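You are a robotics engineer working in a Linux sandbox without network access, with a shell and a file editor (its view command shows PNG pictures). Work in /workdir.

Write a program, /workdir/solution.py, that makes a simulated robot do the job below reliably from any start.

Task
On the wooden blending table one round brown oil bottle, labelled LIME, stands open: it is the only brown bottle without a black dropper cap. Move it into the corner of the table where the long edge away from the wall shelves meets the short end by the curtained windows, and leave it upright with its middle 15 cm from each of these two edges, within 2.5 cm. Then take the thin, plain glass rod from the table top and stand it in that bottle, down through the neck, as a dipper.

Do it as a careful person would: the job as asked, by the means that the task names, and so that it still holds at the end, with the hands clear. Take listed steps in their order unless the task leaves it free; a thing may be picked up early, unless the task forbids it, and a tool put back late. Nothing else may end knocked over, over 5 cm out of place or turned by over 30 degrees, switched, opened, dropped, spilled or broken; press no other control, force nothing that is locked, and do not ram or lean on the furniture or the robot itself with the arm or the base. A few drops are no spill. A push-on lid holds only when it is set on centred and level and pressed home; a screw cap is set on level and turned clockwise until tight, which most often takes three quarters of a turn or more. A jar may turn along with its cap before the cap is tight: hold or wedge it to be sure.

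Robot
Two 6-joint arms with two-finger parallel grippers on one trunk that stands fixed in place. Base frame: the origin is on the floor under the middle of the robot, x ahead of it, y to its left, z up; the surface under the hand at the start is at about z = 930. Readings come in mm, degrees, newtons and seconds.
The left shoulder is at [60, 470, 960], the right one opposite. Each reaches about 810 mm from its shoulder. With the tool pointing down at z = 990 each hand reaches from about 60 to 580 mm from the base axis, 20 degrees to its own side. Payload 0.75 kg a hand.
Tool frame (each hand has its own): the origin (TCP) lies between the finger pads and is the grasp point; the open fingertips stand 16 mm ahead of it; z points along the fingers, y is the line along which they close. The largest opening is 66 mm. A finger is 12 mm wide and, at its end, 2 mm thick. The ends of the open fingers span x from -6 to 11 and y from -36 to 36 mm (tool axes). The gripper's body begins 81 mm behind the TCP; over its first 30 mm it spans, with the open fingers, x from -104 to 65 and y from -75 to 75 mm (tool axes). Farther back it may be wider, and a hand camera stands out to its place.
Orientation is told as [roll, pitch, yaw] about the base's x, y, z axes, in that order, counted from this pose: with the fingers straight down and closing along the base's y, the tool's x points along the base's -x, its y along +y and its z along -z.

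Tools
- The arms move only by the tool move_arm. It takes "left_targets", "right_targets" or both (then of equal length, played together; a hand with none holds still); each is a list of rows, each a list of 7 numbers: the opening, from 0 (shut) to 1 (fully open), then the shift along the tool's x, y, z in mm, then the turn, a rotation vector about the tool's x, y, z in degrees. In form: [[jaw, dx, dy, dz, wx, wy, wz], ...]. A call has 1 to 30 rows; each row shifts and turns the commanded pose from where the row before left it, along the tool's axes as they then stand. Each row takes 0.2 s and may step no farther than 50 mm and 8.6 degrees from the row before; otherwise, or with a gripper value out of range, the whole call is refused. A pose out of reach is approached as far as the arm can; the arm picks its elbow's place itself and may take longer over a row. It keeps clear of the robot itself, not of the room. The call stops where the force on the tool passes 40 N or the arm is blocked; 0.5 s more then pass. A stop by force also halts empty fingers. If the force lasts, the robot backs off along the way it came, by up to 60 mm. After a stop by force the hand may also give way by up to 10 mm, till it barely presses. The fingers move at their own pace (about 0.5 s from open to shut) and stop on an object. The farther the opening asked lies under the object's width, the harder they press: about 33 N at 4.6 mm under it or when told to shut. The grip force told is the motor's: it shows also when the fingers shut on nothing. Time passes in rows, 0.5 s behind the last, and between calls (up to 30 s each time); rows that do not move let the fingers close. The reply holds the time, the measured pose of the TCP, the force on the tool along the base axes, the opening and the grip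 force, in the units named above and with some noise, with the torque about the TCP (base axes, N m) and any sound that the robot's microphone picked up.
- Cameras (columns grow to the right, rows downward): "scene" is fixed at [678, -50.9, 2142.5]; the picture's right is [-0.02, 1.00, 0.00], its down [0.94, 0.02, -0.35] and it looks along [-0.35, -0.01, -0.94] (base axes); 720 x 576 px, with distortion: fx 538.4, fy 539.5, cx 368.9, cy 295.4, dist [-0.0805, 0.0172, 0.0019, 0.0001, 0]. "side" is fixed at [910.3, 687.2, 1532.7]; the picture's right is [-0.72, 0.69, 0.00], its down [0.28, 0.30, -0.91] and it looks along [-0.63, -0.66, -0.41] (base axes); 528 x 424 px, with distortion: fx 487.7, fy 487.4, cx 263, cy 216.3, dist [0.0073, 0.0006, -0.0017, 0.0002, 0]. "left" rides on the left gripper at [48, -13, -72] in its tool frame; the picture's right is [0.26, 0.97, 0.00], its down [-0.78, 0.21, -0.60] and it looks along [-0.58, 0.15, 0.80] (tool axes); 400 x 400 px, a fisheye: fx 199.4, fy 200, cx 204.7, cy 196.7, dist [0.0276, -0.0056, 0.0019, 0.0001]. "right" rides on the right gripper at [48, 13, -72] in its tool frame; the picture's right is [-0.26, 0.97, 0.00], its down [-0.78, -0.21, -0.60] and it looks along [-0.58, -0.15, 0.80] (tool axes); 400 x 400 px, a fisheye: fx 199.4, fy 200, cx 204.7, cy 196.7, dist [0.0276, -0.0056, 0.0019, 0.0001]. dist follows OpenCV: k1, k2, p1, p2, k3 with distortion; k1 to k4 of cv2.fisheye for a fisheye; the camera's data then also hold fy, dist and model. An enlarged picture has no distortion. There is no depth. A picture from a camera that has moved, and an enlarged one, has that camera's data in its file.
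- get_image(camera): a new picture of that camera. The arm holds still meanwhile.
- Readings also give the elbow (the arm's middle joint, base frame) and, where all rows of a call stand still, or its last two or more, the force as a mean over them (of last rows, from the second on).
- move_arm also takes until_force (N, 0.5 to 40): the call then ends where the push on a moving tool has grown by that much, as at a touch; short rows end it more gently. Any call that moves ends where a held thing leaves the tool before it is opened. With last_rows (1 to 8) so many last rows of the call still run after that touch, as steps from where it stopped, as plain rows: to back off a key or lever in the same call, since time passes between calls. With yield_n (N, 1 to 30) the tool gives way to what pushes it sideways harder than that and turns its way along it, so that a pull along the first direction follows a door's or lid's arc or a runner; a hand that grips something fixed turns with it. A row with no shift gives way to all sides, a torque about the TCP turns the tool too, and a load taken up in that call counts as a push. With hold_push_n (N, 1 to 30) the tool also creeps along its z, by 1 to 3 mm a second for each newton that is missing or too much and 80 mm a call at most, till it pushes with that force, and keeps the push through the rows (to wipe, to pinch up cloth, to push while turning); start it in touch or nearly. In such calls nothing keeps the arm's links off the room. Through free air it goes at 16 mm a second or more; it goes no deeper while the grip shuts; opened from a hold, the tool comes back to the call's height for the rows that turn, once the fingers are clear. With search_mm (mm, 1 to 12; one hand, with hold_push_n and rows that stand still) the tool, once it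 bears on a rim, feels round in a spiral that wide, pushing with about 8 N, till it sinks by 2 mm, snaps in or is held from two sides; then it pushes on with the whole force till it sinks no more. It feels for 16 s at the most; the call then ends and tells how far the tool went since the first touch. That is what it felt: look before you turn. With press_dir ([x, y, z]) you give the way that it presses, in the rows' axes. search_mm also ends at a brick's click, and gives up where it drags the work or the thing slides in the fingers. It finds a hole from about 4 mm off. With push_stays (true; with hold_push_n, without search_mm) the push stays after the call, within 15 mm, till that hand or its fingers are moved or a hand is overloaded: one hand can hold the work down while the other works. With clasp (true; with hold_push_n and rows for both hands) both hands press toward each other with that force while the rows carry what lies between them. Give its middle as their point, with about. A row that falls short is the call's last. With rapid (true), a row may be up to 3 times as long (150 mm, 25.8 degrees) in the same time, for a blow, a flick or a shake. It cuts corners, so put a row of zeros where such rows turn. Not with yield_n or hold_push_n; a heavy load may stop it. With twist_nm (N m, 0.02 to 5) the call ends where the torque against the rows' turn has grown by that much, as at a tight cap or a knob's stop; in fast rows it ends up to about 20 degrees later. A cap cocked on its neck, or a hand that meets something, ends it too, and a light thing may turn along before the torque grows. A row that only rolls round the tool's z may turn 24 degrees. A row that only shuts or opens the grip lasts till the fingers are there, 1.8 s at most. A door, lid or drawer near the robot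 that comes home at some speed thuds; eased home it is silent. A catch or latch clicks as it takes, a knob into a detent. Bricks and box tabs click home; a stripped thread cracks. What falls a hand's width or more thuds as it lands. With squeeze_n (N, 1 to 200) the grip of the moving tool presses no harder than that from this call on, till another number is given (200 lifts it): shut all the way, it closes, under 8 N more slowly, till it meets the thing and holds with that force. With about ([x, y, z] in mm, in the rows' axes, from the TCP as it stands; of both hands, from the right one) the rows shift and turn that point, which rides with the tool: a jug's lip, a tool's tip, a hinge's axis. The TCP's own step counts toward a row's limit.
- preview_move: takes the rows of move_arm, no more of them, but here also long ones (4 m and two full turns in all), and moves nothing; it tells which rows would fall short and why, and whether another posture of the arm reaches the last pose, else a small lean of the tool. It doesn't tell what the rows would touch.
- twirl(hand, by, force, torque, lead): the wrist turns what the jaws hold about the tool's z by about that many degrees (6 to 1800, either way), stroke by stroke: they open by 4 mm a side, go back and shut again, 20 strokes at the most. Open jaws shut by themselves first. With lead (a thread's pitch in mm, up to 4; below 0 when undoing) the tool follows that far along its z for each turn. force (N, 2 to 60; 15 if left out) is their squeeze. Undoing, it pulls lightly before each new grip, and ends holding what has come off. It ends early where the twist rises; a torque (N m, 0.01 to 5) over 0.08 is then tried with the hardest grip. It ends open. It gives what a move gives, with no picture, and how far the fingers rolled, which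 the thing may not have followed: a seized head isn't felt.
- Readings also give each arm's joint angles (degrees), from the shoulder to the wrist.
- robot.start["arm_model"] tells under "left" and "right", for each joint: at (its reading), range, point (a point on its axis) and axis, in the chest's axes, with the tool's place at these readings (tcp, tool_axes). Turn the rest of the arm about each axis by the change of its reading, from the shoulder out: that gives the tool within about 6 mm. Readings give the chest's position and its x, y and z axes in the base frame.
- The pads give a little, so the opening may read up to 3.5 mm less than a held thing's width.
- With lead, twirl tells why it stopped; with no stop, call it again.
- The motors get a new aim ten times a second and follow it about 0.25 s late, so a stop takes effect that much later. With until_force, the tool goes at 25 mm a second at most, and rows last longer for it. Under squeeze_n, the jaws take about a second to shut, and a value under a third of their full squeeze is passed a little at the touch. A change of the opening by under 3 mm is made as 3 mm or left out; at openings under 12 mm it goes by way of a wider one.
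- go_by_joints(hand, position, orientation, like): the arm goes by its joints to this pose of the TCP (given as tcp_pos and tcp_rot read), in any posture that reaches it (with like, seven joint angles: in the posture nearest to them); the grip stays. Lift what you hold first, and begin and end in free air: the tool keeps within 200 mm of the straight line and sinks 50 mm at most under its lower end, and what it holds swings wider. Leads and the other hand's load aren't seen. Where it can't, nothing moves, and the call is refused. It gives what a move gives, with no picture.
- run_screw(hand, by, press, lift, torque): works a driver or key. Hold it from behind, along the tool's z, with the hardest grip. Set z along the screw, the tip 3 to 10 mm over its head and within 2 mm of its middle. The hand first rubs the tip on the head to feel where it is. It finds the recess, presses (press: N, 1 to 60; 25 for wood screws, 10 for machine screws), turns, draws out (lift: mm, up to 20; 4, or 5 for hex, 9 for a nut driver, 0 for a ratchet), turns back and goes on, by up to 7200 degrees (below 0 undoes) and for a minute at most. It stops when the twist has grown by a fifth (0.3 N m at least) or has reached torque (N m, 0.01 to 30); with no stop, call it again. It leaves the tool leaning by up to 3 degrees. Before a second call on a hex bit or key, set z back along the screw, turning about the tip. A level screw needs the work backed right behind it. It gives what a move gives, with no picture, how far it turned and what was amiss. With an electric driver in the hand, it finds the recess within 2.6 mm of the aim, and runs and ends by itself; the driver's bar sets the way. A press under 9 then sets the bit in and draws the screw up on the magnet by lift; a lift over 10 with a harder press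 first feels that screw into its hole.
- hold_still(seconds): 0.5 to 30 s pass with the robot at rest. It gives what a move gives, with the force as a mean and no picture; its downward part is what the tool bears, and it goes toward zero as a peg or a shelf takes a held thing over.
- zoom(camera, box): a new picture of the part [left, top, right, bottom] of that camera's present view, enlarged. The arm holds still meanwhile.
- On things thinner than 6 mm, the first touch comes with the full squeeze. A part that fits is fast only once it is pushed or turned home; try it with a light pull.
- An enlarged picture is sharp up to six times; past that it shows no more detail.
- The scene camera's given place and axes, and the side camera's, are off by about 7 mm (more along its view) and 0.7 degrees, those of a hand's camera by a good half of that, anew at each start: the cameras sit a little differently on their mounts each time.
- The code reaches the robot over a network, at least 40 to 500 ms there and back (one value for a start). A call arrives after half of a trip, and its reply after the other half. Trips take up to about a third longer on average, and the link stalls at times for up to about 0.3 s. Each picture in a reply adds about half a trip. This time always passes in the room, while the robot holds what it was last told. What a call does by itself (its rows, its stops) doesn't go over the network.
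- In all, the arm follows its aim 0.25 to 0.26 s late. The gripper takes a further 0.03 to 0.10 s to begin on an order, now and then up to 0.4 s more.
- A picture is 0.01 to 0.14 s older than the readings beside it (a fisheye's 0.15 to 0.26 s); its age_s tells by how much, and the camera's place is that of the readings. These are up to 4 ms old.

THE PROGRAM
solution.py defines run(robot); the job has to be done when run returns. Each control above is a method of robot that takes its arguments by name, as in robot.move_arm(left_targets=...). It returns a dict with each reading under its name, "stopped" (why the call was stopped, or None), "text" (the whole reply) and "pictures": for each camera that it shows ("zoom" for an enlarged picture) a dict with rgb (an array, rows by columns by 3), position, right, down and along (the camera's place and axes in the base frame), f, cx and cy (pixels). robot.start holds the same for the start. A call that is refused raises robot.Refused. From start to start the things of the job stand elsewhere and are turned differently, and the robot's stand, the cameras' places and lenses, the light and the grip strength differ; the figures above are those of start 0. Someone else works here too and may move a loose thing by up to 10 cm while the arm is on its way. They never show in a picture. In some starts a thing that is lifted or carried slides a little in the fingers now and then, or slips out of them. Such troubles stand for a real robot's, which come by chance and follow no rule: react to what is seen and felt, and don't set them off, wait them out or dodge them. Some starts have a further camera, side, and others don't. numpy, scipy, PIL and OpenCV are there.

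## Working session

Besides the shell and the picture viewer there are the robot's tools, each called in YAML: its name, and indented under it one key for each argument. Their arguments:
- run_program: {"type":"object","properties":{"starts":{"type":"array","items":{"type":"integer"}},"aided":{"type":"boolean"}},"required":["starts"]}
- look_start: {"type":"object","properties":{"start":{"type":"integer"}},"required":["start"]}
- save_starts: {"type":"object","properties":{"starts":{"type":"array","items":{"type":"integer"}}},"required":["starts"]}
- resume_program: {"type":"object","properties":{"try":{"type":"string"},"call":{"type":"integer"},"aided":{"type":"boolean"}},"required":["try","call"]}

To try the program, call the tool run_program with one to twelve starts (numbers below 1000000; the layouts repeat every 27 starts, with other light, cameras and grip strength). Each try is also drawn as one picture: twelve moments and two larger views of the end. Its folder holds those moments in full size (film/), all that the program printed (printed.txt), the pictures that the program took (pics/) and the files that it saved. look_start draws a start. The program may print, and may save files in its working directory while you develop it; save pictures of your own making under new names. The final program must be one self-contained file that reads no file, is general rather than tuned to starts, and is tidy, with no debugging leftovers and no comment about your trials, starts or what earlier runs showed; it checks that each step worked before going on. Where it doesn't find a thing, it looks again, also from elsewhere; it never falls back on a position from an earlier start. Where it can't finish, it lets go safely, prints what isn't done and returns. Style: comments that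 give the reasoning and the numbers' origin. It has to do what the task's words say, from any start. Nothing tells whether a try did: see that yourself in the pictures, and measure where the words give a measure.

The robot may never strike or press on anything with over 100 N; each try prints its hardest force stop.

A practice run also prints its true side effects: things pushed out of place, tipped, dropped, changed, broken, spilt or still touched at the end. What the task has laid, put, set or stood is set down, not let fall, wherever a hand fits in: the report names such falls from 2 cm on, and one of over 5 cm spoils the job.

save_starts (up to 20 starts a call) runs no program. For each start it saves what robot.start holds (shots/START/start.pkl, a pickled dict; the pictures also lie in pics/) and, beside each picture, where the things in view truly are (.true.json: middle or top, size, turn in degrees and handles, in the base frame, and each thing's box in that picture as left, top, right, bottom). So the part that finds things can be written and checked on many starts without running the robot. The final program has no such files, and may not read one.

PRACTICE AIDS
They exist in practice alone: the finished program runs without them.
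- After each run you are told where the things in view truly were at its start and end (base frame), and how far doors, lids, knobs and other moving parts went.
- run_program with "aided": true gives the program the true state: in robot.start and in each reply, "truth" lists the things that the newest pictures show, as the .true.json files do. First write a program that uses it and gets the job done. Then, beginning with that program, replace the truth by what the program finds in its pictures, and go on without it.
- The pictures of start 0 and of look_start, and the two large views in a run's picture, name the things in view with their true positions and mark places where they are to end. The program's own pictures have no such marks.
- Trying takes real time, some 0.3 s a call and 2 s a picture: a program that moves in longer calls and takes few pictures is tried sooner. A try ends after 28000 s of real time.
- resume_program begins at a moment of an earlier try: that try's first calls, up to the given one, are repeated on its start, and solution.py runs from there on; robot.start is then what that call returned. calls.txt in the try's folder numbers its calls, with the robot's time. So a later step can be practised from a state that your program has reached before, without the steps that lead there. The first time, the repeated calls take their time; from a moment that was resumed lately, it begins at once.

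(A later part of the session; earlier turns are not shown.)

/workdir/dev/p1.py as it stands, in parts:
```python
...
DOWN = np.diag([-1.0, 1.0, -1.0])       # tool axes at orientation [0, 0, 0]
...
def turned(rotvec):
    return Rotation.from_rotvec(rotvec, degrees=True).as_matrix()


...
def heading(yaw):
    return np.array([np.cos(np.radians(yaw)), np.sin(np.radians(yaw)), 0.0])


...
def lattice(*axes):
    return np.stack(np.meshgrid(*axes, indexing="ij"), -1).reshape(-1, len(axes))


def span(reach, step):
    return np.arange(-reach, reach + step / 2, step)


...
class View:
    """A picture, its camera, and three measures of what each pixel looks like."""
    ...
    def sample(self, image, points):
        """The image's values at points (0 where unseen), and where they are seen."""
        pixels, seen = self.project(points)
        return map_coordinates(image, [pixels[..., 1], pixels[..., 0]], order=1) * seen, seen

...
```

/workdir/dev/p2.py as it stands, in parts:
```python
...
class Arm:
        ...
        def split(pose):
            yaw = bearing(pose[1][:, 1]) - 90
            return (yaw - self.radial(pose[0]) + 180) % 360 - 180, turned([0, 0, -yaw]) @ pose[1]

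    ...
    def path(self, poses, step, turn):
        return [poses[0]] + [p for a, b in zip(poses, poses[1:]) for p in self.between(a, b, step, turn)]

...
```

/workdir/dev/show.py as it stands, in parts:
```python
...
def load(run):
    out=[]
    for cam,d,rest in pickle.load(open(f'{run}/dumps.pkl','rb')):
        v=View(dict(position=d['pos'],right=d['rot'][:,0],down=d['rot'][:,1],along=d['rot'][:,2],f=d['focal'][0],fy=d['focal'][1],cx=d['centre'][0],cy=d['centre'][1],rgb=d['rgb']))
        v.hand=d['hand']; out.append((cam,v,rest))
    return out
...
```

```bash
cd /workdir && sed -n 1,310p dev/p3.py
```

```text
# ---------------------------------------------------------------- the job

BOTTLE_GRIP = 44.0      # grip height: on the straight wall, just over the centre of mass
CARRY = 16.0            # carried low, a bottle that slips has not far to go
GRIP_AT = 118.0         # from the rod's tip: the fingers end 30 mm over the neck
ALONG = GRIP_AT - ROD_LENGTH / 2    # the same, from its middle
HOVER = 35.0            # the rod's tip over the rim: twice what the arm may sag while it settles
SIDES = span(60, 10)    # how far the dipping hand may point aside of its arm's plane
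PAD = np.array([sum(TIP_X) / 2, 0, TIP_Z])      # the middle of the fingertips' ends
HOLD = PAD - 2 * UP     # where the rod's axis passes when it is pinched off the table


class Job:
    def __init__(self, robot):
        self.robot = robot
        self.arms = [Arm(robot, "right"), Arm(robot, "left")]
        self.grain = GrainMap()
        self.fixed = {}         # each fixed camera's view at the start, with its place corrected
        self.corner = self.normals = self.goal = self.on_table = None
        self.distance = np.full(GRID.shape[:2], 1e3)
        self.bottle = self.rod = None
        self.surveys = 0
        self.holder = self.rod_place = None     # who took the rod, and the pose that lays it down
        self.watch = None       # kept once the rod has been let go in the bottle

    def other(self, arm):
        return self.arms[arm is self.arms[0]]

    # ------------------------------------------------------------ getting about

    def clearance(self, poses, points):
        """The least room between these tool points and the other things on the table."""
        world = np.concatenate([p + points @ axes.T for p, axes in poses])
        height = world[:, 2] - TABLE_Z
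        # Over its shoulder, at 80, a capped bottle is 9 mm slimmer.
        return np.maximum(at_cells(self.distance, world) + 9 * (height > 80), height - CAPPED).min()

    def park(self, arm):
        """Take a hand out of the way and open it; a rod that it still holds is laid down first."""
        arm.back_out()
        if arm.holds(2 * ROD_RADIUS):
            self.lay_rod(arm)
        rest = arm.shoulder + [170, 0, 200] + arm.shift
        if norm(arm.pose[0] - rest) > 30:
            arm.travel((rest, arm.turn @ DOWN))
        if arm.jaw < 1:
            arm.set_opening(FULL_OPENING)

    def rest(self):
        """Park both hands; the rod's hand last, as the other may be in its way."""
        for arm in sorted(self.arms, key=lambda arm: arm is self.holder):
            self.park(arm)

    # ------------------------------------------------------------ looking

    def enlarge(self, camera, view, points):
        """An enlarged picture of the part of a standing camera's view that holds the points."""
        pixels, seen = view.project(points)
        size = np.array(view.rgb.shape[1::-1])
        low, high = np.clip(pixels.min(0), 0, size), np.clip(pixels.max(0), 0, size)
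        if not seen.any() or min(high - low) < 12:
            return None
        box = [float(value) for value in (*low, *high)]
        close = View(self.robot.zoom(camera=camera, box=box)["pictures"]["zoom"])
        close.pos, close.rot, close.hand = view.pos, view.rot, view.hand
        return close

    def fixed_views(self, *regions):
        views = [self.enlarge(name, view, region) for name, view in self.fixed.items() for region in regions]
        return [view for view in views if view is not None]

    def table_views(self):
        """The table's front in two halves, from the fixed cameras."""
        return self.fixed_views(*(lattice(np.linspace(200, 700, 3), np.linspace(y, y + 550, 3), [TABLE_Z, TABLE_Z + CAPPED])
                                  for y in (-550, -50)))

    def tour(self, arm, poses):
        """Pictures from these poses, for the map as well."""
        self.park(self.other(arm))
        views = []
        for pose in poses:
            arm.travel(pose)
            view = arm.look(self.grain)
            if view is not None:
                self.grain.add(view)
                views.append(view)
        if len(views) > 1 and not arm.calibrated:
            arm.calibrate(views)
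        return views

    def survey(self):
        """Look over the table from all cameras; each hand looks ahead, along the table, and down.
        A further survey looks from a little to one side."""
        views = self.table_views()
        stations = {"right": [((300, -400), 35, 30), ((500, -330), 85, 30), ((280, -150), 10, 30), ((350, -200), 0, 5)],
                    "left": [((300, 50), -20, 30), ((480, 130), -75, 30), ((360, 210), 0, 0)]}
        aside = (0, 1, -1)[self.surveys % 3]
        self.surveys += 1
        for arm in self.arms:
            views += self.tour(arm, [(np.array([x, y - 25 * aside, SAFE_Z]) + arm.shift, aim(yaw + 10 * aside, tilt))
                                     for (x, y), yaw, tilt in stations[arm.name]])
        return views

    def look_round(self, point, yaws=(-50, 0, 50)):
        """Close views of a place from several sides, by the nearer hand."""
        arm = min(self.arms, key=lambda a: norm(a.shoulder - point))
        poses = []
        for yaw in arm.radial(point) + np.array(yaws):
            options = [arm.viewpoint(point + 60 * UP, yaw, slope, distance)
                       for slope, distance in ((50, 230), (40, 260), (30, 330))]
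            poses += [pose for pose in options if arm.slack(pose) > 0 and pose[0][2] >= SAFE_Z - 20][:1]
        return self.tour(arm, poses)

    def map_table(self):
        """Map the grain as the scene camera sees it, and place the side camera on that map."""
        pictures = self.robot.start["pictures"]
        self.fixed["scene"] = View(pictures["scene"])
        for view in [self.fixed["scene"], *self.table_views()]:
            self.grain.add(view)
        if "side" in pictures:
            side = View(pictures["side"])
            if self.grain.locate(side, doubt_deg=1.5, doubt_mm=30):
                self.fixed["side"] = side

    def find_goal(self, views):
        found = find_corner(views)
        if found is None:
            raise Trouble("the table's corner was not made out")
        self.corner, self.normals = found
        self.goal = self.corner + np.linalg.lstsq(self.normals, [INSET, INSET])[0]
        self.on_table = self.inset(GRID) > 5
        note("corner", np.round(self.corner, 1), np.round([bearing(n) for n in self.normals], 1))

    def inset(self, points):
        return ((points - self.corner) @ self.normals.T).min(-1)

    def find_bottle(self, views):
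        """Find the open bottle and what stands round it; look closer while it is in doubt."""
        views = list(views)
        within_reach = np.any([norm(GRID - arm.shoulder) < 780 for arm in self.arms], 0)
        for attempt in range(4):
            found = bottle_candidates(views, self.on_table & within_reach)
            note("candidates", [(round(float(s), 2), np.round(p[:2])) for s, p in found])
            (score, foot), (second, _) = found[:2]
            # Capped bottles and the shadows between them score up to about 0.25.
            if score > max(0.4, second + 0.25):
                self.bottle = fit_bottle(views, foot, reach=8)[0]
                self.distance = obstacle_distance(views, self.inset(GRID) > 45, self.bottle)
                return
            if attempt < 3:
                views += self.look_round(found[attempt][1])
        raise Trouble("no open bottle was seen standing on the table")

    def find_rod(self, views):
        """Find the lying rod; a true one scores 0.3 or more, anything else 0.1 at most."""
        views = list(views)
        for attempt in range(3):
            middle, yaw, score = find_lying_rod(views, self.inset(GRID) > 10)
            note("rod", np.round(middle, 1), yaw, score)
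            if score > 0.2:
                self.rod = middle, yaw
                return
            if attempt < 2:
                views += self.look_round(self.rod[0] if self.rod and not attempt else middle)
        raise Trouble("the rod was not seen on the table")

    def check_place(self, arm):
        view = arm.look(self.grain)
        if view is None:
            raise Trouble(f"the {arm.name} hand's camera did not make out the table")
        return view

    # ------------------------------------------------------------ the bottle

    @staticmethod
    def bottle_grip(foot, yaw, tilt, distance=0.0):
        """The pose that holds the bottle, or one this far back on the way to it."""
        axes = aim(yaw, tilt)
        return foot + BOTTLE_GRIP * UP - PAD[0] * axes[:, 0] - distance * aim(yaw, tilt / 2)[:, 2], axes

    def best_bottle_grip(self, arm, foot, tilt):
        """(merit, yaw) of the grip with the most room round the hand and in the arm."""
        options = []
        for offset in span(75, 15):
            yaw = arm.radial(foot) + offset
            grip, hover = (self.bottle_grip(foot, yaw, tilt, distance) for distance in (0, 120))
            path = arm.path([arm.overhead(hover), hover, grip], step=20, turn=15)
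            slack = min(map(arm.slack, path))
            if slack > 0:
                room = self.clearance(path, hand_points(FULL_OPENING))
                options.append((min(room, 25) - 0.25 * max(0, 30 - slack) - 0.03 * abs(offset), yaw))
        return max(options, default=(-np.inf, None))

    def best_route(self, arm, start, end):
        """The poses of a low way between two grips: straight, or out of the crowd first."""
        rim = [[*(23 * heading(yaw))[:2], z] for yaw in range(0, 360, 30) for z in (-BOTTLE_GRIP, 10)]
        points = np.vstack([hand_points(46), (rim + PAD[0] * start[1][:, 0]) @ start[1]])
        start, end = raised(start, CARRY), raised(end, CARRY)
        vias = [(start[0] + length * heading(yaw), start[1]) for length in (60, 130) for yaw in range(0, 360, 20)]
        vias = [via for via in vias if self.inset(via[0]) > 60]
        low = [[start, end]] + [[start, via, end] for via in vias]
        # Only a bottle that is hemmed in goes over its neighbours, and no farther than it must.
        high = [[start, raised(start, CAPPED), raised(via, CAPPED), via, end] for via in vias]
        for routes, least_room in ((low, 0), (high, -3)):
            options = []
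            for route in routes:
                path = arm.path(route, step=12, turn=7)
                # The start itself may be tight; what counts is the room gained on leaving it.
                room = self.clearance(path[2:], points)
                if room > least_room and min(map(arm.slack, path[::3])) > 0:
                    length = sum(norm(b[0] - a[0]) for a, b in zip(route, route[1:]))
                    options.append((min(room, 35) - 0.03 * length, route))
            if options:
                note("route", max(o[0] for o in options), [np.round(p[0]) for p in max(options, key=lambda option: option[0])[1]])
                return max(options, key=lambda option: option[0])[1]
        raise Trouble("there is no free way for the bottle")

    def plan_carry(self, destination):
        """(merit, arm, tilt, yaw at the bottle, yaw at the destination), the best there is."""
        plans = []
        for arm in self.arms:
            # Past 55 degrees the hand's camera comes too near the table.
            for tilt in (5, 15, 25, 35, 45, 55):
                pick, pick_yaw = self.best_bottle_grip(arm, self.bottle, tilt)
                place, place_yaw = self.best_bottle_grip(arm, destination, tilt)
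                plans.append((min(pick, place) - 0.04 * abs(tilt - 25), arm, tilt, pick_yaw, place_yaw))
        return max(plans, key=lambda plan: plan[0])

    def free_spots(self):
        """Roomy places on the table, those best reached by both arms first."""
        cells = GRID[::10, ::10][((self.distance > 110) & (self.inset(GRID) > 95))[::10, ::10]]
        return cells[np.argsort(np.max([norm(cells - arm.shoulder) for arm in self.arms], 0))]

    def rod_distance(self, point):
        middle, yaw = self.rod
        along = np.clip((point - middle) @ heading(yaw), -ROD_LENGTH / 2, ROD_LENGTH / 2)
        return norm((point - middle - along * heading(yaw))[:2])

    def move_bottle(self):
        """Carry the bottle to the goal, or to where the other arm can take it on."""
        destination, plan = self.goal, self.plan_carry(self.goal)
        if plan[0] < 10:
            spots = [spot for spot in self.free_spots() if norm(spot - self.bottle) > 60 and self.rod_distance(spot) > 70]
            relay = self.plan_carry(spots[0]) if spots else plan
            if relay[0] > plan[0] + 3:
                destination, plan = spots[0], relay
        merit, arm, tilt, pick_yaw, place_yaw = plan
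        note("carry", arm.name, "merit", round(merit, 1), "tilt", tilt, pick_yaw, place_yaw, np.round(self.bottle, 1), "to", np.round(destination, 1))
        if merit < -3:
            raise Trouble("no hand has room to take the bottle")
        self.park(self.other(arm))
        self.reach_for_bottle(arm, pick_yaw, tilt)
        grip = arm.pose
        place = self.bottle_grip(destination, place_yaw, tilt)
        place[0][2] = grip[0][2]
        route = self.best_route(arm, grip, place)
        try:
            arm.set_opening(0, rows=6)
            note("gripped", arm.width, np.round(arm.pose[0] - grip[0], 1))
            if not arm.holds(46):
                raise Trouble(f"the fingers closed to {arm.width} mm, not on the bottle")
            arm.carry(route)
            arm.look(self.grain)
            if norm((arm.pose[0] - place[0])[:2]) > 4:
                arm.move((np.r_[place[0][:2], arm.pose[0][2]], place[1]))
        finally:
            if arm.holds(46):
                arm.lower(place, steer=False)
            note("placed", np.round(arm.pose[0] - place[0], 1), arm.width)
            arm.set_opening(FULL_OPENING)
            position, axes = arm.pose
            arm.try_move((position - 120 * unit(axes[:, 2] - UP), axes), step=15)
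        self.bottle = self.see_bottle(self.check_place(arm), destination, reach=24)

    @staticmethod
    def see_bottle(view, foot, reach):
        seen, contrast = fit_bottle([view], foot, reach)
        note("bottle seen", np.round(seen, 1), np.round(seen - foot, 1), contrast)
        # Its contrast is 0.4 with other bottles behind it, 0.7 before bare wood.
        if contrast < 0.28 or abs(seen - foot).max() >= reach:
            raise Trouble("the bottle does not stand where it was expected")
        return seen

    def reach_for_bottle(self, arm, yaw, tilt):
        """Come down on the bottle in stages, finding it anew at each: it may have been moved."""
        arm.travel(self.bottle_grip(self.bottle, yaw, tilt, 120))
        self.bottle = self.see_bottle(self.check_place(arm), self.bottle, reach=24)
        arm.move(self.bottle_grip(self.bottle, yaw, tilt, 70), step=12)
        self.bottle = self.see_bottle(self.check_place(arm), self.bottle, reach=12)
        arm.settle(self.bottle_grip(self.bottle, yaw, tilt, 45), level=3, upright=12)
        self.see_bottle(arm.picture(), self.bottle, reach=6)    # the last sight before the fingers pass it
        arm.move(self.bottle_grip(self.bottle, yaw, tilt, 12), step=10)
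        arm.settle(self.bottle_grip(self.bottle, yaw, tilt), level=3, upright=8)

    # ------------------------------------------------------------ taking the rod

    @staticmethod
    def rod_grip(middle, yaw, tilt, along):
        """The pose with the fingertips on the table beside the rod, this far toward yaw from its middle."""
        axes = aim(yaw, tilt)
        spot = np.r_[middle[:2], TABLE_Z] + along * heading(yaw)
        lowest = (TIP_X[1] - PAD[0]) * np.sin(np.radians(tilt))
        return spot + lowest * UP - axes @ PAD, axes

    def dipping_poses(self, arm, tilt, side):
        """Poses that hold a rod, taken at this tilt, upright: well over the bottle, and in it.
        The fingers point this far to the side of the arm's plane."""
        axes = aim(arm.radial(self.bottle) + side, 90 + tilt)
```

```bash
cd /workdir && sed -n 311,620p dev/p3.py
```

```text
        return [(self.bottle + (height + GRIP_AT) * UP - axes @ HOLD, axes) for height in (MOUTH + HOVER, FLOOR)]

    def merit(self, arm, poses):
        """Room in the arm and round the hand, whose body also has to clear the table and the
        open bottle; more than 25 mm is of no further use."""
        points = hand_points(30)
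        body = np.concatenate([p + points[points[:, 2] < -60] @ axes.T for p, axes in poses]) - self.bottle
        room = np.minimum(body[:, 2], np.maximum(norm(body[:, :2]) - 23, body[:, 2] - MOUTH)).min()
        return min(*map(arm.slack, poses), self.clearance(poses, points), room, 25)

    def grip_merit(self, arm, middle, yaw, tilt, along):
        grip = self.rod_grip(middle, yaw, tilt, along)
        return self.merit(arm, [grip, raised(grip, 50)])

    def dip_merits(self):
        """For each arm and tilt, the merit of dipping from the best side. Leaning the fingers gives reach."""
        return {(arm, tilt): max(self.merit(arm, self.dipping_poses(arm, tilt, side)) for side in SIDES)
                for arm in self.arms for tilt in (5, 10, 15, 20)}

    def plan_rod(self, dips, middle, yaw):
        """(merit, arm, yaw, tilt) of the best grip that takes a rod lying thus and dips it.
        By preference the white handle ends on top."""
        plans = [(min(self.grip_merit(arm, middle, yaw + flip, tilt, ALONG), dip)
                  - 0.2 * abs(tilt - 10) - 10 * (flip > 0), arm, yaw + flip, tilt)
                 for (arm, tilt), dip in dips.items() for flip in (0, 180)]
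        return max(plans, key=lambda plan: plan[0])

    def plan_pass(self, dips):
        """(merit, arm, yaw, tilt, along, new middle, new yaw) of the best way to lay the rod
        within better reach. For that, any part of it may be gripped."""
        middle, yaw = self.rod
        takes = [(self.grip_merit(arm, middle, yaw + flip, tilt, along) - 0.1 * tilt, arm, flip, tilt, along)
                 for arm in self.arms for flip in (0, 180) for tilt in (5, 15, 25, 35, 45) for along in (0, ALONG, -ALONG)]
        takes = sorted(takes, key=lambda take: -take[0])[:16]
        plans = [(-np.inf,)]
        for spot in [spot for spot in self.free_spots() if norm(spot - self.bottle) > 160][:24:2]:
            # It is laid across the table's edge rather than along it, so it can't roll off.
            for lie in span(45, 15):
                after = {flip: self.plan_rod(dips, spot, lie + flip)[0] for flip in (0, 180)}
                plans += [(min(take, self.grip_merit(arm, spot, lie, tilt, along), after[flip]),
                           arm, yaw + flip, tilt, along, spot, lie)
                          for take, arm, flip, tilt, along in takes if min(take, after[flip]) > -3]
        return max(plans, key=lambda plan: plan[0])

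    def plan_dip(self, arm, tilt):
        """(merit, side, watch): the side that suits the arm and leaves the other hand views
        of the neck that lie far apart; 70 degrees are enough."""
        plans = []
        for side in SIDES:
            poses = self.dipping_poses(arm, tilt, side)
            watch = Watch(self, arm, poses)
            merit, spread = self.merit(arm, poses), np.ptp(list(watch.stations) or [0])
            plans.append((merit + 0.3 * min(spread, 70) * (merit > 0) - 0.02 * abs(side), side, watch))
        return max(plans, key=lambda plan: plan[0])

    def pass_rod(self, arm, yaw, tilt, along, spot, lie):
        note("pass rod", arm.name, yaw, tilt, along, spot, lie)
        self.take_rod(arm, yaw, tilt, along)
        self.rod_place = self.rod_grip(spot, lie, tilt, along)
        self.lay_rod(arm)
        self.rod = spot + ROD_RADIUS * UP, lie + self.rod[1] - yaw

    def take_rod(self, arm, yaw, tilt, along):
        """Pinch the rod off the table, finding it anew on the way down."""
        self.park(self.other(arm))
        arm.set_opening(FULL_OPENING)
        middle = self.rod[0]
        # Over the middle and 90 up, the camera has the whole rod in view.
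        arm.travel(arm.eased(raised(self.rod_grip(middle, yaw, tilt, min(along, ALONG / 3)), 90)))
        middle, yaw = self.see_rod(arm, middle, yaw)
        arm.move(raised(self.rod_grip(middle, yaw, tilt, along), 35), step=12)
        # From this near the rod's ends are out of sight; only its place across counts.
        across = heading(yaw + 90)
        middle = middle + across * ((self.see_rod(arm, middle, yaw)[0] - middle) @ across)
        grip = self.rod_grip(middle, yaw, tilt, along)
        arm.set_opening(26)
        arm.settle(raised(grip, 22), level=2, upright=12)
        arm.lower(grip)
        self.holder, self.rod_place = arm, grip
        arm.set_opening(0)
        note("gripped", arm.width, np.round(arm.pose[0] - grip[0], 1), arm.reply[arm.name + "_grip_force"])
        arm.rise(raised(grip, 20))
        if not arm.holds(2 * ROD_RADIUS):
            raise Trouble(f"the fingers closed to {arm.width} mm, not on the rod")

    def see_rod(self, arm, middle, yaw):
        seen, seen_yaw, score = fit_lying_rod([self.check_place(arm)], middle, yaw, reach=14, swing=5)
        note("rod seen", np.round(seen - middle, 1), seen_yaw, score)
        if score < 0.12:
            raise Trouble("the rod does not lie where it was seen")
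        return seen, yaw + (seen_yaw - yaw + 90) % 180 - 90

    def lay_rod(self, arm):
        arm.travel(raised(self.rod_place, 50))
        arm.look(self.grain)
        arm.lower(self.rod_place)
        arm.set_opening(26)
        arm.move(raised(arm.pose, 60), step=10)

    # ------------------------------------------------------------ dipping it

    def stand_rod(self):
        """Take the rod, turn it upright and stand it in the bottle."""
        dips = self.dip_merits()
        merit, arm, yaw, tilt = self.plan_rod(dips, *self.rod)
        if merit < 3:       # no one arm reaches both it and the bottle with ease
            gain, *plan = self.plan_pass(dips)
            if gain > max(merit, -5) + 3:
                self.pass_rod(*plan)
                merit, arm, yaw, tilt = self.plan_rod(dips, *self.rod)
        if merit < -5:
            raise Trouble("no arm reaches both the rod and the bottle")
        _, side, watch = self.plan_dip(arm, tilt)
        note("rod plan", merit, arm.name, yaw, tilt, side, np.round(list(watch.stations)))
        self.take_rod(arm, yaw, tilt, ALONG)
        grip = self.rod_place
        axis = heading(bearing(grip[1][:, 2])) @ grip[1]
        over, _ = self.dipping_poses(arm, tilt, side)
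        # The hand turns level where the hanging rod clears all bottles. Bent 30 degrees
        # aside, the wrist goes round its straight position, which it cannot cross.
        radial = arm.radial(grip[0])
        turning = np.r_[arm.shoulder[:2], TABLE_Z + CAPPED + GRIP_AT + 30] + 500 * heading(radial)
        arm.way = [arm.overhead(grip),
                   *((turning, arm.turn @ aim(radial + np.copysign(30, side), tilt)) for tilt in (45, 95)),
                   (over[0] + 30 * UP - 70 * heading(arm.radial(self.bottle)), over[1]), over]
        arm.move(*arm.way, step=25)
        note("upright", arm.width, arm.reply[arm.name + "_joint angles"])
        self.feed_rod(arm, watch, (HOLD - GRIP_AT * axis, axis))
        arm.set_opening(50)
        self.watch = watch
        position, axes = arm.pose
        arm.way[-1] = position - 70 * heading(bearing(axes[:, 2])), axes
        arm.move(arm.way[-1], step=12)

    def feed_rod(self, arm, watch, rod):
        """Bring the rod, given as its tip and axis in the tool frame, down to the bottle's floor."""
        def pose_for(height):
            axes = arm.pose[1]
            axes = turned(np.degrees(np.cross(axes @ rod[1], UP))) @ axes
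            return self.bottle + height * UP - axes @ rod[0], axes

        def off_centre():
            position, axes = arm.pose
            return miss_at(self.bottle + MOUTH * UP, position + axes @ rod[0], axes @ rod[1])

        def descend(height):
            """True if the rod met something on the way."""
            note("  descend to", height)
            return arm.lower(pose_for(height), past=-2, firm=14)

        rod = watch.measure(rod, doubt=14)
        for _ in range(4):
            arm.settle(pose_for(MOUTH + HOVER - 5), level=2, upright=14)
            rod = watch.measure(rod, doubt=5)
            if not descend(MOUTH + 10):
                rod = watch.measure(rod, doubt=3)
                # The neck leaves 4.5 mm all round; keep 2 for the errors still to come.
                if off_centre() < 2.5:
                    break
        else:
            raise Trouble("the rod's tip could not be brought over the neck")
        for height in (MOUTH - 20, MOUTH - 55):
            if descend(height):
                raise Trouble("the rod met the bottle on its way down")
            rod = watch.measure(rod, doubt=2.5)
            if off_centre() > 5.5:
                raise Trouble("the rod has missed the neck")
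        descend(FLOOR)

    # ------------------------------------------------------------ all of it

    def is_at_goal(self):
        """Of the 25 mm allowed, the other half is for the errors of the corner and the pictures."""
        return self.bottle is not None and norm(self.bottle - self.goal) < 12

    def work(self):
        """Look at everything afresh, and do what is still to be done."""
        if not self.fixed:
            self.map_table()
        views = self.survey()
        if not all(arm.calibrated for arm in self.arms):
            raise Trouble("a hand's camera did not make out the fingertips")
        if self.goal is None:
            self.find_goal(views)
        self.find_bottle(views)
        self.find_rod(views)
        self.watch = None
        for _ in range(3):
            if not self.is_at_goal():
                self.move_bottle()
        if not self.is_at_goal():
            raise Trouble("the bottle is not in the corner")
        self.stand_rod()

    def is_done(self):
        """Clear the hands away; then look whether the rod stands in the bottle, if it may."""
        self.rest()
        done = self.watch is not None and self.watch.rod_stands()
        self.rest()
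        return done


class Watch:
    """The cameras' watch on the rod that one hand holds over the bottle. The free hand looks
    from stations round the bottle, known by the yaw of their view."""

    def __init__(self, job, holder, poses):
        self.job, self.holder, self.arm = job, holder, job.other(holder)
        self.mouth = job.bottle + MOUTH * UP
        self.station = self.view = None
        self.stations = {}
        self.blind = set()      # stations with too little of the table in view to tell their place
        taken = np.vstack([holder.volume(pose) for pose in poses])
        for yaw in self.arm.radial(job.bottle) + span(60, 10):
            facing = 50 < (yaw - bearing(poses[0][1][:, 2])) % 360 < 310
            for slope, distance in ((38, 270), (35, 310), (28, 380), (24, 440)):
                pose = self.arm.viewpoint(self.mouth + 25 * UP, yaw, slope, distance)
                points = self.arm.volume(pose)
                # The curtains hang about 250 mm past the table's end.
                along, inward = ((points - job.corner) @ job.normals.T).T
                if (facing and self.arm.slack(pose) > 0 and norm(points[:, None] - taken).min() > 60
                        and (inward[along > 50] > -190).all()):
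                    self.stations[yaw] = pose
                    break

    def poses_between(self, first, last):
        yaws = sorted(yaw for yaw in self.stations if min(first, last) <= yaw <= max(first, last))
        return [self.stations[yaw] for yaw in (yaws if first <= last else yaws[::-1])]

    def go(self, yaw):
        """Go round the bottle from station to station, which keeps clear of the other hand, and look."""
        entry = min(self.stations, key=lambda a: abs(a - self.arm.radial(self.mouth)))
        if not self.arm.way:
            self.arm.travel(self.stations[entry])
            self.station = entry
        self.arm.way = self.poses_between(entry, yaw)
        self.arm.move(*self.poses_between(self.station, yaw))
        self.station, self.view = yaw, self.arm.look(self.job.grain)
        if self.view is None:
            self.blind.add(yaw)

    def sight(self, camera, view, tip, axis, reach, free):
        """One camera's sight of the rod, corrected by where that picture has the bottle's neck."""
        close = view and self.job.enlarge(camera, view, self.mouth + lattice([-35, 35], [-35, 35], [-30, 110]))
        offset = close and fit_neck(close, self.job.bottle)
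        if offset is None:
            note("  sight", camera, "no neck None")
            return []
        close.pos = close.pos - offset
        found = sight_rod(close, tip, axis, reach, self.mouth, free)
        note("  sight", camera, None if found is None else (round(float(found[3]), 2), found[2] is not None))
        dump(camera, close, tip, axis, reach, self.mouth, found, free)
        return [(close.pos, found)] if found else []

    def locate(self, tip, axis, doubt, free):
        """The rod's tip and axis, if it is seen from two sides at least; else None. The free hand
        looks from where it is, then across the direction that is known least, till that is good to 1 mm."""
        sights, unused = [], set(self.stations) - self.blind
        for name, view in self.job.fixed.items():
            if unit(view.pos - self.mouth)[2] < 0.8:        # from overhead a rod is too short
                sights += self.sight(name, view, tip, axis, 2 * doubt, free)
        for looks in range(6):
            seen_tip, seen_axis, spread, worst = triangulate_rod(sights, tip, axis, doubt, self.mouth)
            variances, directions = np.linalg.eigh(spread)
            note("  rod", np.round(seen_tip - self.job.bottle, 1), np.round(seen_axis, 3), "was", np.round(tip - self.job.bottle, 1), "sd", np.round(np.sqrt(np.diag(spread)), 2), "worst", round(worst, 1))
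            if variances[1] < 1 or looks == 5 or not unused:
                break
            if not (self.arm.way and self.station in unused):
                self.go(min(unused, key=lambda yaw: abs(heading(yaw)[:2] @ directions[:, 1])))
            unused.remove(self.station)
            sights += self.sight(self.arm.name, self.view, tip, axis, 2 * doubt, free)
        return (seen_tip, seen_axis) if len(sights) > 1 and variances[1] < 1.8 ** 2 else None

    def measure(self, rod, doubt):
        """The held rod's tip and axis in the tool frame, as the cameras show them."""
        position, axes = self.holder.pose
        found = self.locate(position + axes @ rod[0], axes @ rod[1], doubt, free=GRIP_AT - 12)
        if found is None:
            raise Trouble("the rod and the bottle's neck were not seen from two sides")
        return (found[0] - position) @ axes, found[1] @ axes

    def rod_stands(self):
        """Whether the rod rises out of the neck, in which it may lean by up to 15 degrees."""
        found = self.locate(self.job.bottle + FLOOR * UP, UP, doubt=12, free=ROD_LENGTH - 22)
        note("STANDING", found and round(miss_at(self.mouth, *found), 1))
        return found is not None and miss_at(self.mouth, *found) < 8


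def run(robot):
    job = Job(robot)
    for _ in range(8):
        try:
            if not job.is_done():
                job.work()
                if not job.is_done():
                    raise Trouble("the rod is not seen standing in the bottle")
            return
        except Exception as trouble:    # whatever it was, the next round starts with clear hands
            note("TROUBLE", trouble, "" if isinstance(trouble, Trouble) else traceback.format_exc())
            print("Trouble:", trouble)
    with suppress(Trouble, robot.Refused):
        job.rest()
    print("Not done: standing the rod in the bottle" + ("." if job.is_at_goal() else ", and moving the bottle into the corner."))
```

```bash
cd /workdir && ls runs | tail -20; ls runs/019_start9* | head -30; cat brief.py; cat dev/t13.py; grep -n "rod\b\|rod seen\|TROUBLE" runs/019_start9/log.txt | tail -30
```

```text
017_start10
017_start11
017_start12
017_start13
017_start3
017_start5
017_start6
017_start7
017_start8
018_start3
019_start10
019_start11
019_start14
019_start16
019_start21
019_start3
019_start4
019_start5
019_start6
019_start9
calls.pkl
calls.txt
dumps.pkl
film
film.png
log.txt
pics
printed.txt
solution.py
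import sys,glob,re
pre=sys.argv[1] if len(sys.argv)>1 else sorted(glob.glob('runs/*'))[-1].split('/')[1][:3]
def vec(l,key): return [float(x) for x in re.search(key+r' \[(.*?)\]',l)[1].split()]
for d in sorted(glob.glob(f'runs/{pre}_*'),key=lambda d:int(d.split('start')[1])):
    try: L=open(d+'/log.txt').read().splitlines()
    except: print(d,'no log'); continue
    print('==',d[5:],' '.join(L[-1].split()),'side' if any('sight side' in l for l in L) else 'NOSIDE')
    for l in L:
        if re.search(r'TROUBLE|!!|>>|failed|pass rod|Error|camera .* None',l): print('  ',re.sub(r'(\.\d)\d+',r'\1',l.strip())[:170])
    w=[float(l.split('worst')[1]) for l in L if 'worst' in l]
    cz=[vec(l,'  carry')[2] for l in L if '  carry [' in l]
    lat=[];on=False
    for l in L:
        if 'descend to' in l: on=float(l.split()[-1])<100
        elif 'rod plan' in l or 'TROUBLE' in l: on=False
        elif on and 'lower' in l: v=vec(l,'lower'); lat.append(round((v[0]**2+v[1]**2)**.5,1)); last=l
    tips=[round(vec(a,'  rod')[2]-vec(a,'was')[2]) for a,b in zip(L,L[1:]) if '  rod [' in a and not re.search('sight|neck|look',b)]
    print('   ',' '.join(l.split()[3][0]+l.split()[5] for l in L if re.search(r'#\d+ carry',l)),'cz',(min(cz),max(cz)) if cz else None,'worst',max(w,default=None),'none',sum('sight' in l and 'None' in l for l in L),'/',sum(' sight ' in l for l in L),'lat',max(lat,default=None),'dz',tips,'end',' '.join(last.split('lower')[1].split()) if lat else None,[l.split()[-1] for l in L if 'STANDING' in l])
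# offline: rebuild the survey's views of a run and cache them
import sys,pickle,json,glob,os,numpy as np
sys.path.insert(0,'dev')
exec(open('dev/p1.py').read())
def note(*a): pass
from load import load,truth
def survey(run,upto=None):
    cache=f'/tmp/sv_{run}.pkl'
    if os.path.exists(cache):
        out=[]
        for n,p,pos,rot,hand in pickle.load(open(cache,'rb')):
            v=View(p); v.pos,v.rot,v.hand,v.name=pos,rot,hand,n; out.append(v)
        return out
    pics=load(run); D=dict(pics); g=GrainMap(); scene=View(D['000_scene']); g.add(scene)
    side=View(D['000_side']) if '000_side' in D else None
    log=open(f'runs/{run}/log.txt').read()
    import re
    last=int(re.search(r'#(\d+) corner',log)[1])
    cams={m[1]:np.array([float(x) for x in m[2].split()]) for m in re.finditer(r'camera (\w+) \[(.*?)\]',log)}
    calls=pickle.load(open(f'runs/{run}/calls.pkl','rb'))
    out=[];nz=0
    ks=[i+1 for i,c in enumerate(calls) if c[0] in('zoom','get_image')]
    for k,(n,p) in zip(ks,[a for a in pics if a[0][:3]!='000']):
        if k>last: continue
        v=View(p)
        if 'zoom' in n:
            nz+=1
            if nz<=2:
                g.add(v)
                if nz==2 and side: g.locate(side,1,15)
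                continue
            if side and norm(v.pos-np.array(D['000_side']['position']))<1: v.pos,v.rot=side.pos,side.rot
        else:
            name=n[4:]; r=calls[k-2][2]
            R=Rotation.from_euler('xyz',r[name+'_tcp_rot'],degrees=True).as_matrix()@DOWN
            v.hand=((v.pos-r[name+'_tcp_pos'])@R+cams[name],R.T@v.rot,r[name+'_width'])
            if not g.locate(v,4,20): print('fail',n); continue
            g.add(v)
        out.append((n,p,v.pos,v.rot,v.hand))
    pickle.dump(out,open(cache,'wb'))
    return survey(run)
if __name__=='__main__':
    import cv2
    rows=[]
    for run in sys.argv[1:]:
        V=survey(run); c,N=find_corner(V); print(run,c,[v.name for v in V])
        P=c+lattice(np.arange(-25,60,0.33),np.arange(-60,25,0.33))@np.array([N[0],-N[1]]); n=int(len(P)**.5)
        tiles=[]
        for v in V:
            ch=[v.sample(v.rgb[...,i],P) for i in (2,1,0)]
            if ch[0][1].mean()<0.5: continue
            im=np.stack([a.reshape(n,-1) for a,_ in ch],-1).astype(np.uint8).copy()
            cv2.line(im,(0,76),(30,76),(0,255,0),1);cv2.line(im,(130,76),(160,76),(0,255,0),1); cv2.line(im,(182,n-30),(182,n),(0,255,0),1); cv2.line(im,(182,100),(182,130),(0,255,0),1)
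            cv2.putText(im,v.name,(2,12),0,.4,(0,255,255)); tiles.append(im)
        tiles=(tiles+[tiles[0]*0]*5)[:5]; rows.append(np.hstack(tiles))
    cv2.imwrite('v/a.png',np.vstack(rows))
91: 197.8 #126 rod seen [ 0.7 -0.7  0. ] 135.5 0.38948202
102: 226.4 #144 TROUBLE injected: held thing left the tool 
115: 308.7 #182 rod [399.2 -13.8 933. ] 287.5 0.29985216
116: 308.7 #182 pass rod left 287.5 15 -38.0 [390.  70. 930.] -45.0
118: 324.8 #187 rod seen [-33.7  98.4   0. ] 470.0 0.10615018
119: 324.8 #187 TROUBLE the rod does not lie where it was seen 
132: 400.7 #224 rod [399.4 -14.1 933. ] 287.5 0.3768081
133: 400.7 #224 pass rod left 287.5 15 -38.0 [390.  70. 930.] -45.0
135: 415.1 #228 rod seen [-34.1  98.3   0. ] 470.5 0.0981019
136: 415.1 #228 TROUBLE the rod does not lie where it was seen 
149: 491.5 #265 rod [399.2 -13.8 933. ] 287.0 0.3555336
150: 491.5 #265 pass rod left 287.0 15 -38.0 [390.  70. 930.] -45.0
152: 505.9 #269 rod seen [-33.7  98.4   0. ] 470.0 0.09378122
153: 505.9 #269 TROUBLE the rod does not lie where it was seen 
166: 583.8 #306 rod [399.2 -13.8 933. ] 287.5 0.29950705
167: 583.8 #306 pass rod left 287.5 15 -38.0 [390.  70. 930.] -45.0
169: 599.6 #311 rod seen [-32.5  96.7   0. ] 470.0 0.10733336
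170: 599.6 #311 TROUBLE the rod does not lie where it was seen 
179: 656.7 #339 rod [399.4 -14.1 933. ] 287.5 0.3699068
180: 656.7 #339 pass rod left 287.5 15 -38.0 [390.  70. 930.] -45.0
182: 669.5 #343 rod seen [-34.4  98.2   0. ] 471.5 0.0930438
183: 669.5 #343 TROUBLE the rod does not lie where it was seen 
196: 746.2 #380 rod [399.2 -13.8 933. ] 287.0 0.36858213
197: 746.2 #380 pass rod left 287.0 15 -38.0 [390.  70. 930.] -45.0
199: 761.6 #384 rod seen [-33.2  98.6   0. ] 470.0 0.11038442
200: 761.6 #384 TROUBLE the rod does not lie where it was seen 
213: 840.5 #421 rod [399.2 -13.8 933. ] 287.5 0.30278966
214: 840.5 #421 pass rod left 287.5 15 -38.0 [390.  70. 930.] -45.0
216: 858.7 #426 rod seen [-33.7  98.4   0. ] 470.0 0.11203754
217: 858.7 #426 TROUBLE the rod does not lie where it was seen 
```

View /workdir/runs/019_start9/pics/223_left.png

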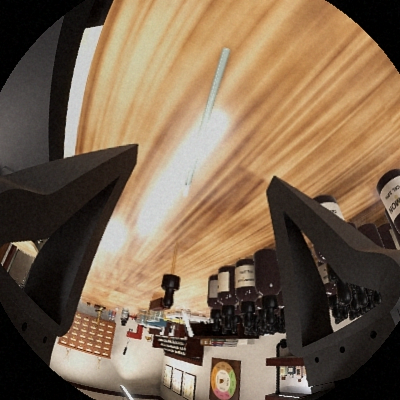

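```bash
cd /workdir && cat dev/load.py; ls runs/019_start9/pics | sed -n 1,200p | tr '\n' ' ' | cut -c1-1500; sed -n 105,120p runs/019_start9/log.txt
```

```text
import json,glob,cv2,numpy as np,os
def load(run):
    out=[]
    for f in sorted(glob.glob(f'runs/{run}/pics/*.png')):
        p=json.load(open(f[:-3]+'json')); p['rgb']=cv2.imread(f)[...,::-1].copy(); out.append((os.path.basename(f)[:-4],p))
    return out
def truth(s):
    T={}
    for f in glob.glob(f'shots/{s%27}/pics/*.true.json'):
        for t in json.load(open(f))['things']: T[(t['name'],tuple(t.get('centre',t.get('top'))))]=t
    caps=[k[1] for k in T if k[0]=='dropper cap']
    rod=[k[1] for k in T if k[0]=='glass rod'][0]
    B=[k[1] for k,t in T.items() if k[0]=='dropper bottle' and t['size'][2]<100 and not any(abs(c[0]-k[1][0])+abs(c[1]-k[1][1])<5 for c in caps)][0]
    return dict(rod=np.array(rod),bottle=np.array(B),corner=np.array([rod[0]-100,rod[1]+450]))
000_left.json 000_left.png 000_right.json 000_right.png 000_scene.json 000_scene.png 000_side.json 000_side.png 004_zoom.json 004_zoom.png 005_zoom.json 005_zoom.png 006_zoom.json 006_zoom.png 007_zoom.json 007_zoom.png 008_zoom.json 008_zoom.png 009_zoom.json 009_zoom.png 013_right.json 013_right.png 017_right.json 017_right.png 021_right.json 021_right.png 025_right.json 025_right.png 031_left.json 031_left.png 035_left.json 035_left.png 039_left.json 039_left.png 043_left.json 043_left.png 046_left.json 046_left.png 050_left.json 050_left.png 087_left.json 087_left.png 104_left.json 104_left.png 109_left.json 109_left.png 112_left.json 112_left.png 131_left.json 131_left.png 150_left.json 150_left.png 153_left.json 153_left.png 179_zoom.json 179_zoom.png 180_zoom.json 180_zoom.png 181_zoom.json 181_zoom.png 182_zoom.json 182_zoom.png 185_right.json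 185_right.png 189_right.json 189_right.png 192_right.json 192_right.png 196_right.json 196_right.png 200_left.json 200_left.png 204_left.json 204_left.png 207_left.json 207_left.png 211_left.json 211_left.png 214_left.json 214_left.png 217_left.json 217_left.png 223_left.json 223_left.png 227_zoom.json 227_zoom.png 228_zoom.json 228_zoom.png 229_zoom.json 229_zoom.png 230_zoom.json 230_zoom.png 233_right.json 233_right.png 236_right.json 236_right.png 240_right.json 240_right.png 243_right.json 243_right.png 247_left.json 247_left.png 251_left.json 251_left.png 254_left.json 254_left.png 257_left.json 257_left.png 261_left.json 
 259.1 #160   look right at [ 271. -181. 1157.] shift [-4.2 -8.6  5.5] turn [-2.7 -3.1  1.4]
 264.3 #163   look right at [ 345. -237. 1154.] shift [ -3.9 -10.5   3.9] turn [-2.5 -2.1  1.9]
 275.2 #167   look left at [ 297.   23. 1150.] shift [-1.1 -1.5  1.1] turn [ 0.6 -0.5  3.4]
 281.3 #170   look left at [ 479.  101. 1145.] shift [-0.7 -2.5 -1.9] turn [1.8 1.7 2.4]
 288.3 #173   look left at [ 363.  179. 1142.] shift [-1.4 -1.5  2.4] turn [2.5 0.4 3. ]
 288.3 #173 candidates [(0.05, array([376., 378.])), (0.04, array([434., 298.])), (0.03, array([652.,  22.]))]
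 297.1 #176   look left at [ 348.  453. 1136.] shift [-4.3 -4.1 -0.5] turn [0.6 3.4 1.2]
 302.9 #179   look left at [ 312.  412. 1131.] shift [-3.1 -3.3 -1.2] turn [0.7 1.8 2.4]
 308.7 #182   look left at [ 308.  349. 1142.] shift [-0.1 -1.8  4. ] turn [ 0.9 -0.9  3.5]
 308.7 #182 candidates [(0.98, array([432., 286.])), (0.03, array([652.,  22.])), (0.03, array([656., 218.]))]
 308.7 #182 rod [399.2 -13.8 933. ] 287.5 0.29985216
 308.7 #182 pass rod left 287.5 15 -38.0 [390.  70. 930.] -45.0
 324.8 #187   look left at [ 389.   23. 1032.] shift [-0.4 -2.7 -1.3] turn [2.3 0.4 2.6]
 324.8 #187 rod seen [-33.7  98.4   0. ] 470.0 0.10615018
 324.8 #187 TROUBLE the rod does not lie where it was seen 
 339.9 #196   look right at [ 289. -391. 1150.] shift [ -6.4 -14.6   3.5] turn [-3.6 -1.5  1.4]
```

```bash
cd /workdir && cat > dev/t22.py <<'EOF'
# offline: all close looks at the lying rod in the debug runs
import sys,pickle,json,glob,os,re,numpy as np
sys.path.insert(0,'dev')
exec(open('dev/p1.py').read())
def note(*a): pass
def pic(run,name):
    f=f'runs/{run}/pics/{name}.png'
    p=json.load(open(f[:-3]+'json')); p['rgb']=cv2.imread(f)[...,::-1].copy(); return p
def vec(l,key): return np.array([float(x) for x in re.search(key+r' \[(.*?)\]',l)[1].split()])
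def looks(run):
    L=open(f'runs/{run}/log.txt').read().splitlines()
    calls=pickle.load(open(f'runs/{run}/calls.pkl','rb'))
    names=[os.path.basename(f)[:-4] for f in sorted(glob.glob(f'runs/{run}/pics/*.png'))]
    names=[n for n in names if n[:3]!='000']
    ks=[i+1 for i,c in enumerate(calls) if c[0] in('zoom','get_image')]
    byk=dict(zip(ks,names))
    cams={m[1]:np.array([float(x) for x in m[2].split()]) for m in re.finditer(r'camera (\w+) \[(.*?)\]','\n'.join(L))}
    mid=None;yaw=None;nth=0
    for a,b in zip(L,L[1:]):
        m=re.search(r'#\d+ rod \[(.*?)\] (\S+) (\S+)',b)
        if m: mid=np.array([float(x) for x in m[1].split()]); yaw=float(m[2]); nth=0
        m=re.search(r'#(\d+) rod seen \[(.*?)\] (\S+) (\S+)',b)
        if m and 'look' in a and nth<2:
            k=int(m[1]); n=byk[k]; name=n[4:]; r=calls[k-2][2]; v=View(pic(run,n))
            R=Rotation.from_euler('xyz',r[name+'_tcp_rot'],degrees=True).as_matrix()@DOWN
            P=np.array(r[name+'_tcp_pos'])
            place=(v.pos-P)@R+cams[name]; ax=R.T@v.rot
            v.hand=(place,ax,r[name+'_width'])
            R2=turned(vec(a,'turn'))@R; v.pos=P+vec(a,'shift')+R2@place; v.rot=R2@ax
            d=np.array([float(x) for x in m[2].split()])
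            yield n,nth,v,mid.copy(),yaw,d,float(m[4])
            if nth==0 and float(m[4])>0.12: mid=mid+d; yaw=yaw+(float(m[3])-yaw+90)%180-90
            nth+=1
if __name__=='__main__':
    n,nth,v,mid,yaw,d,s=next(x for x in looks('019_start9') if x[0]=='223_left')
    al,ac=span(104,0.5),span(24,0.5)
    pts=mid+lattice(ac,al)@[heading(yaw+90),heading(yaw)]
    im=np.stack([v.sample(v.rgb[...,i],pts)[0].reshape(len(ac),-1) for i in (2,1,0)],-1)
    gl=v.sample(v.glass,pts)[0].reshape(len(ac),-1)*255
    cv2.imwrite('v/a.png',cv2.resize(np.vstack([im,np.dstack([gl]*3)]).astype(np.uint8),None,fx=2,fy=2))
    for c in range(0,len(al),24): print(al[c],[im[j,c][::-1].round().astype(int).tolist() for j in (34,48,62)],(gl[[34,48,62],c]/255).round(2))
EOF
python3 dev/t22.py
```

```text
-104.0 [[201, 150, 94], [210, 168, 110], [206, 159, 102]] [0.02 0.17 0.08]
-92.0 [[207, 168, 113], [210, 164, 109], [202, 153, 99]] [0.21 0.11 0.04]
-80.0 [[211, 169, 115], [182, 188, 174], [190, 139, 84]] [0.18 0.91 0.  ]
-68.0 [[197, 148, 93], [177, 184, 173], [197, 154, 104]] [0.02 0.96 0.11]
-56.0 [[186, 137, 87], [177, 187, 178], [209, 175, 132]] [0.  1.  0.3]
-44.0 [[198, 155, 108], [181, 188, 176], [216, 189, 149]] [0.12 0.94 0.42]
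-32.0 [[202, 167, 131], [201, 207, 197], [214, 211, 191]] [0.27 0.93 0.78]
-20.0 [[206, 187, 158], [205, 209, 204], [210, 213, 211]] [0.53 0.91 0.86]
-8.0 [[210, 210, 195], [210, 211, 209], [208, 209, 210]] [0.83 0.85 0.86]
4.0 [[207, 207, 210], [208, 210, 211], [208, 210, 209]] [0.84 0.86 0.86]
16.0 [[212, 213, 214], [211, 213, 213], [208, 210, 208]] [0.85 0.87 0.86]
28.0 [[211, 212, 211], [210, 211, 211], [209, 210, 202]] [0.85 0.87 0.84]
40.0 [[209, 210, 212], [204, 208, 204], [211, 202, 186]] [0.86 0.9  0.71]
52.0 [[211, 212, 210], [203, 208, 202], [210, 191, 167]] [0.85 0.91 0.53]
64.0 [[203, 204, 203], [201, 202, 201], [206, 177, 148]] [0.86 0.85 0.38]
76.0 [[213, 211, 206], [211, 211, 209], [207, 174, 143]] [0.82 0.83 0.32]
88.0 [[211, 209, 194], [210, 189, 163], [201, 164, 131]] [0.79 0.51 0.24]
100.0 [[210, 198, 179], [211, 182, 151], [181, 140, 105]] [0.65 0.4  0.1 ]
```

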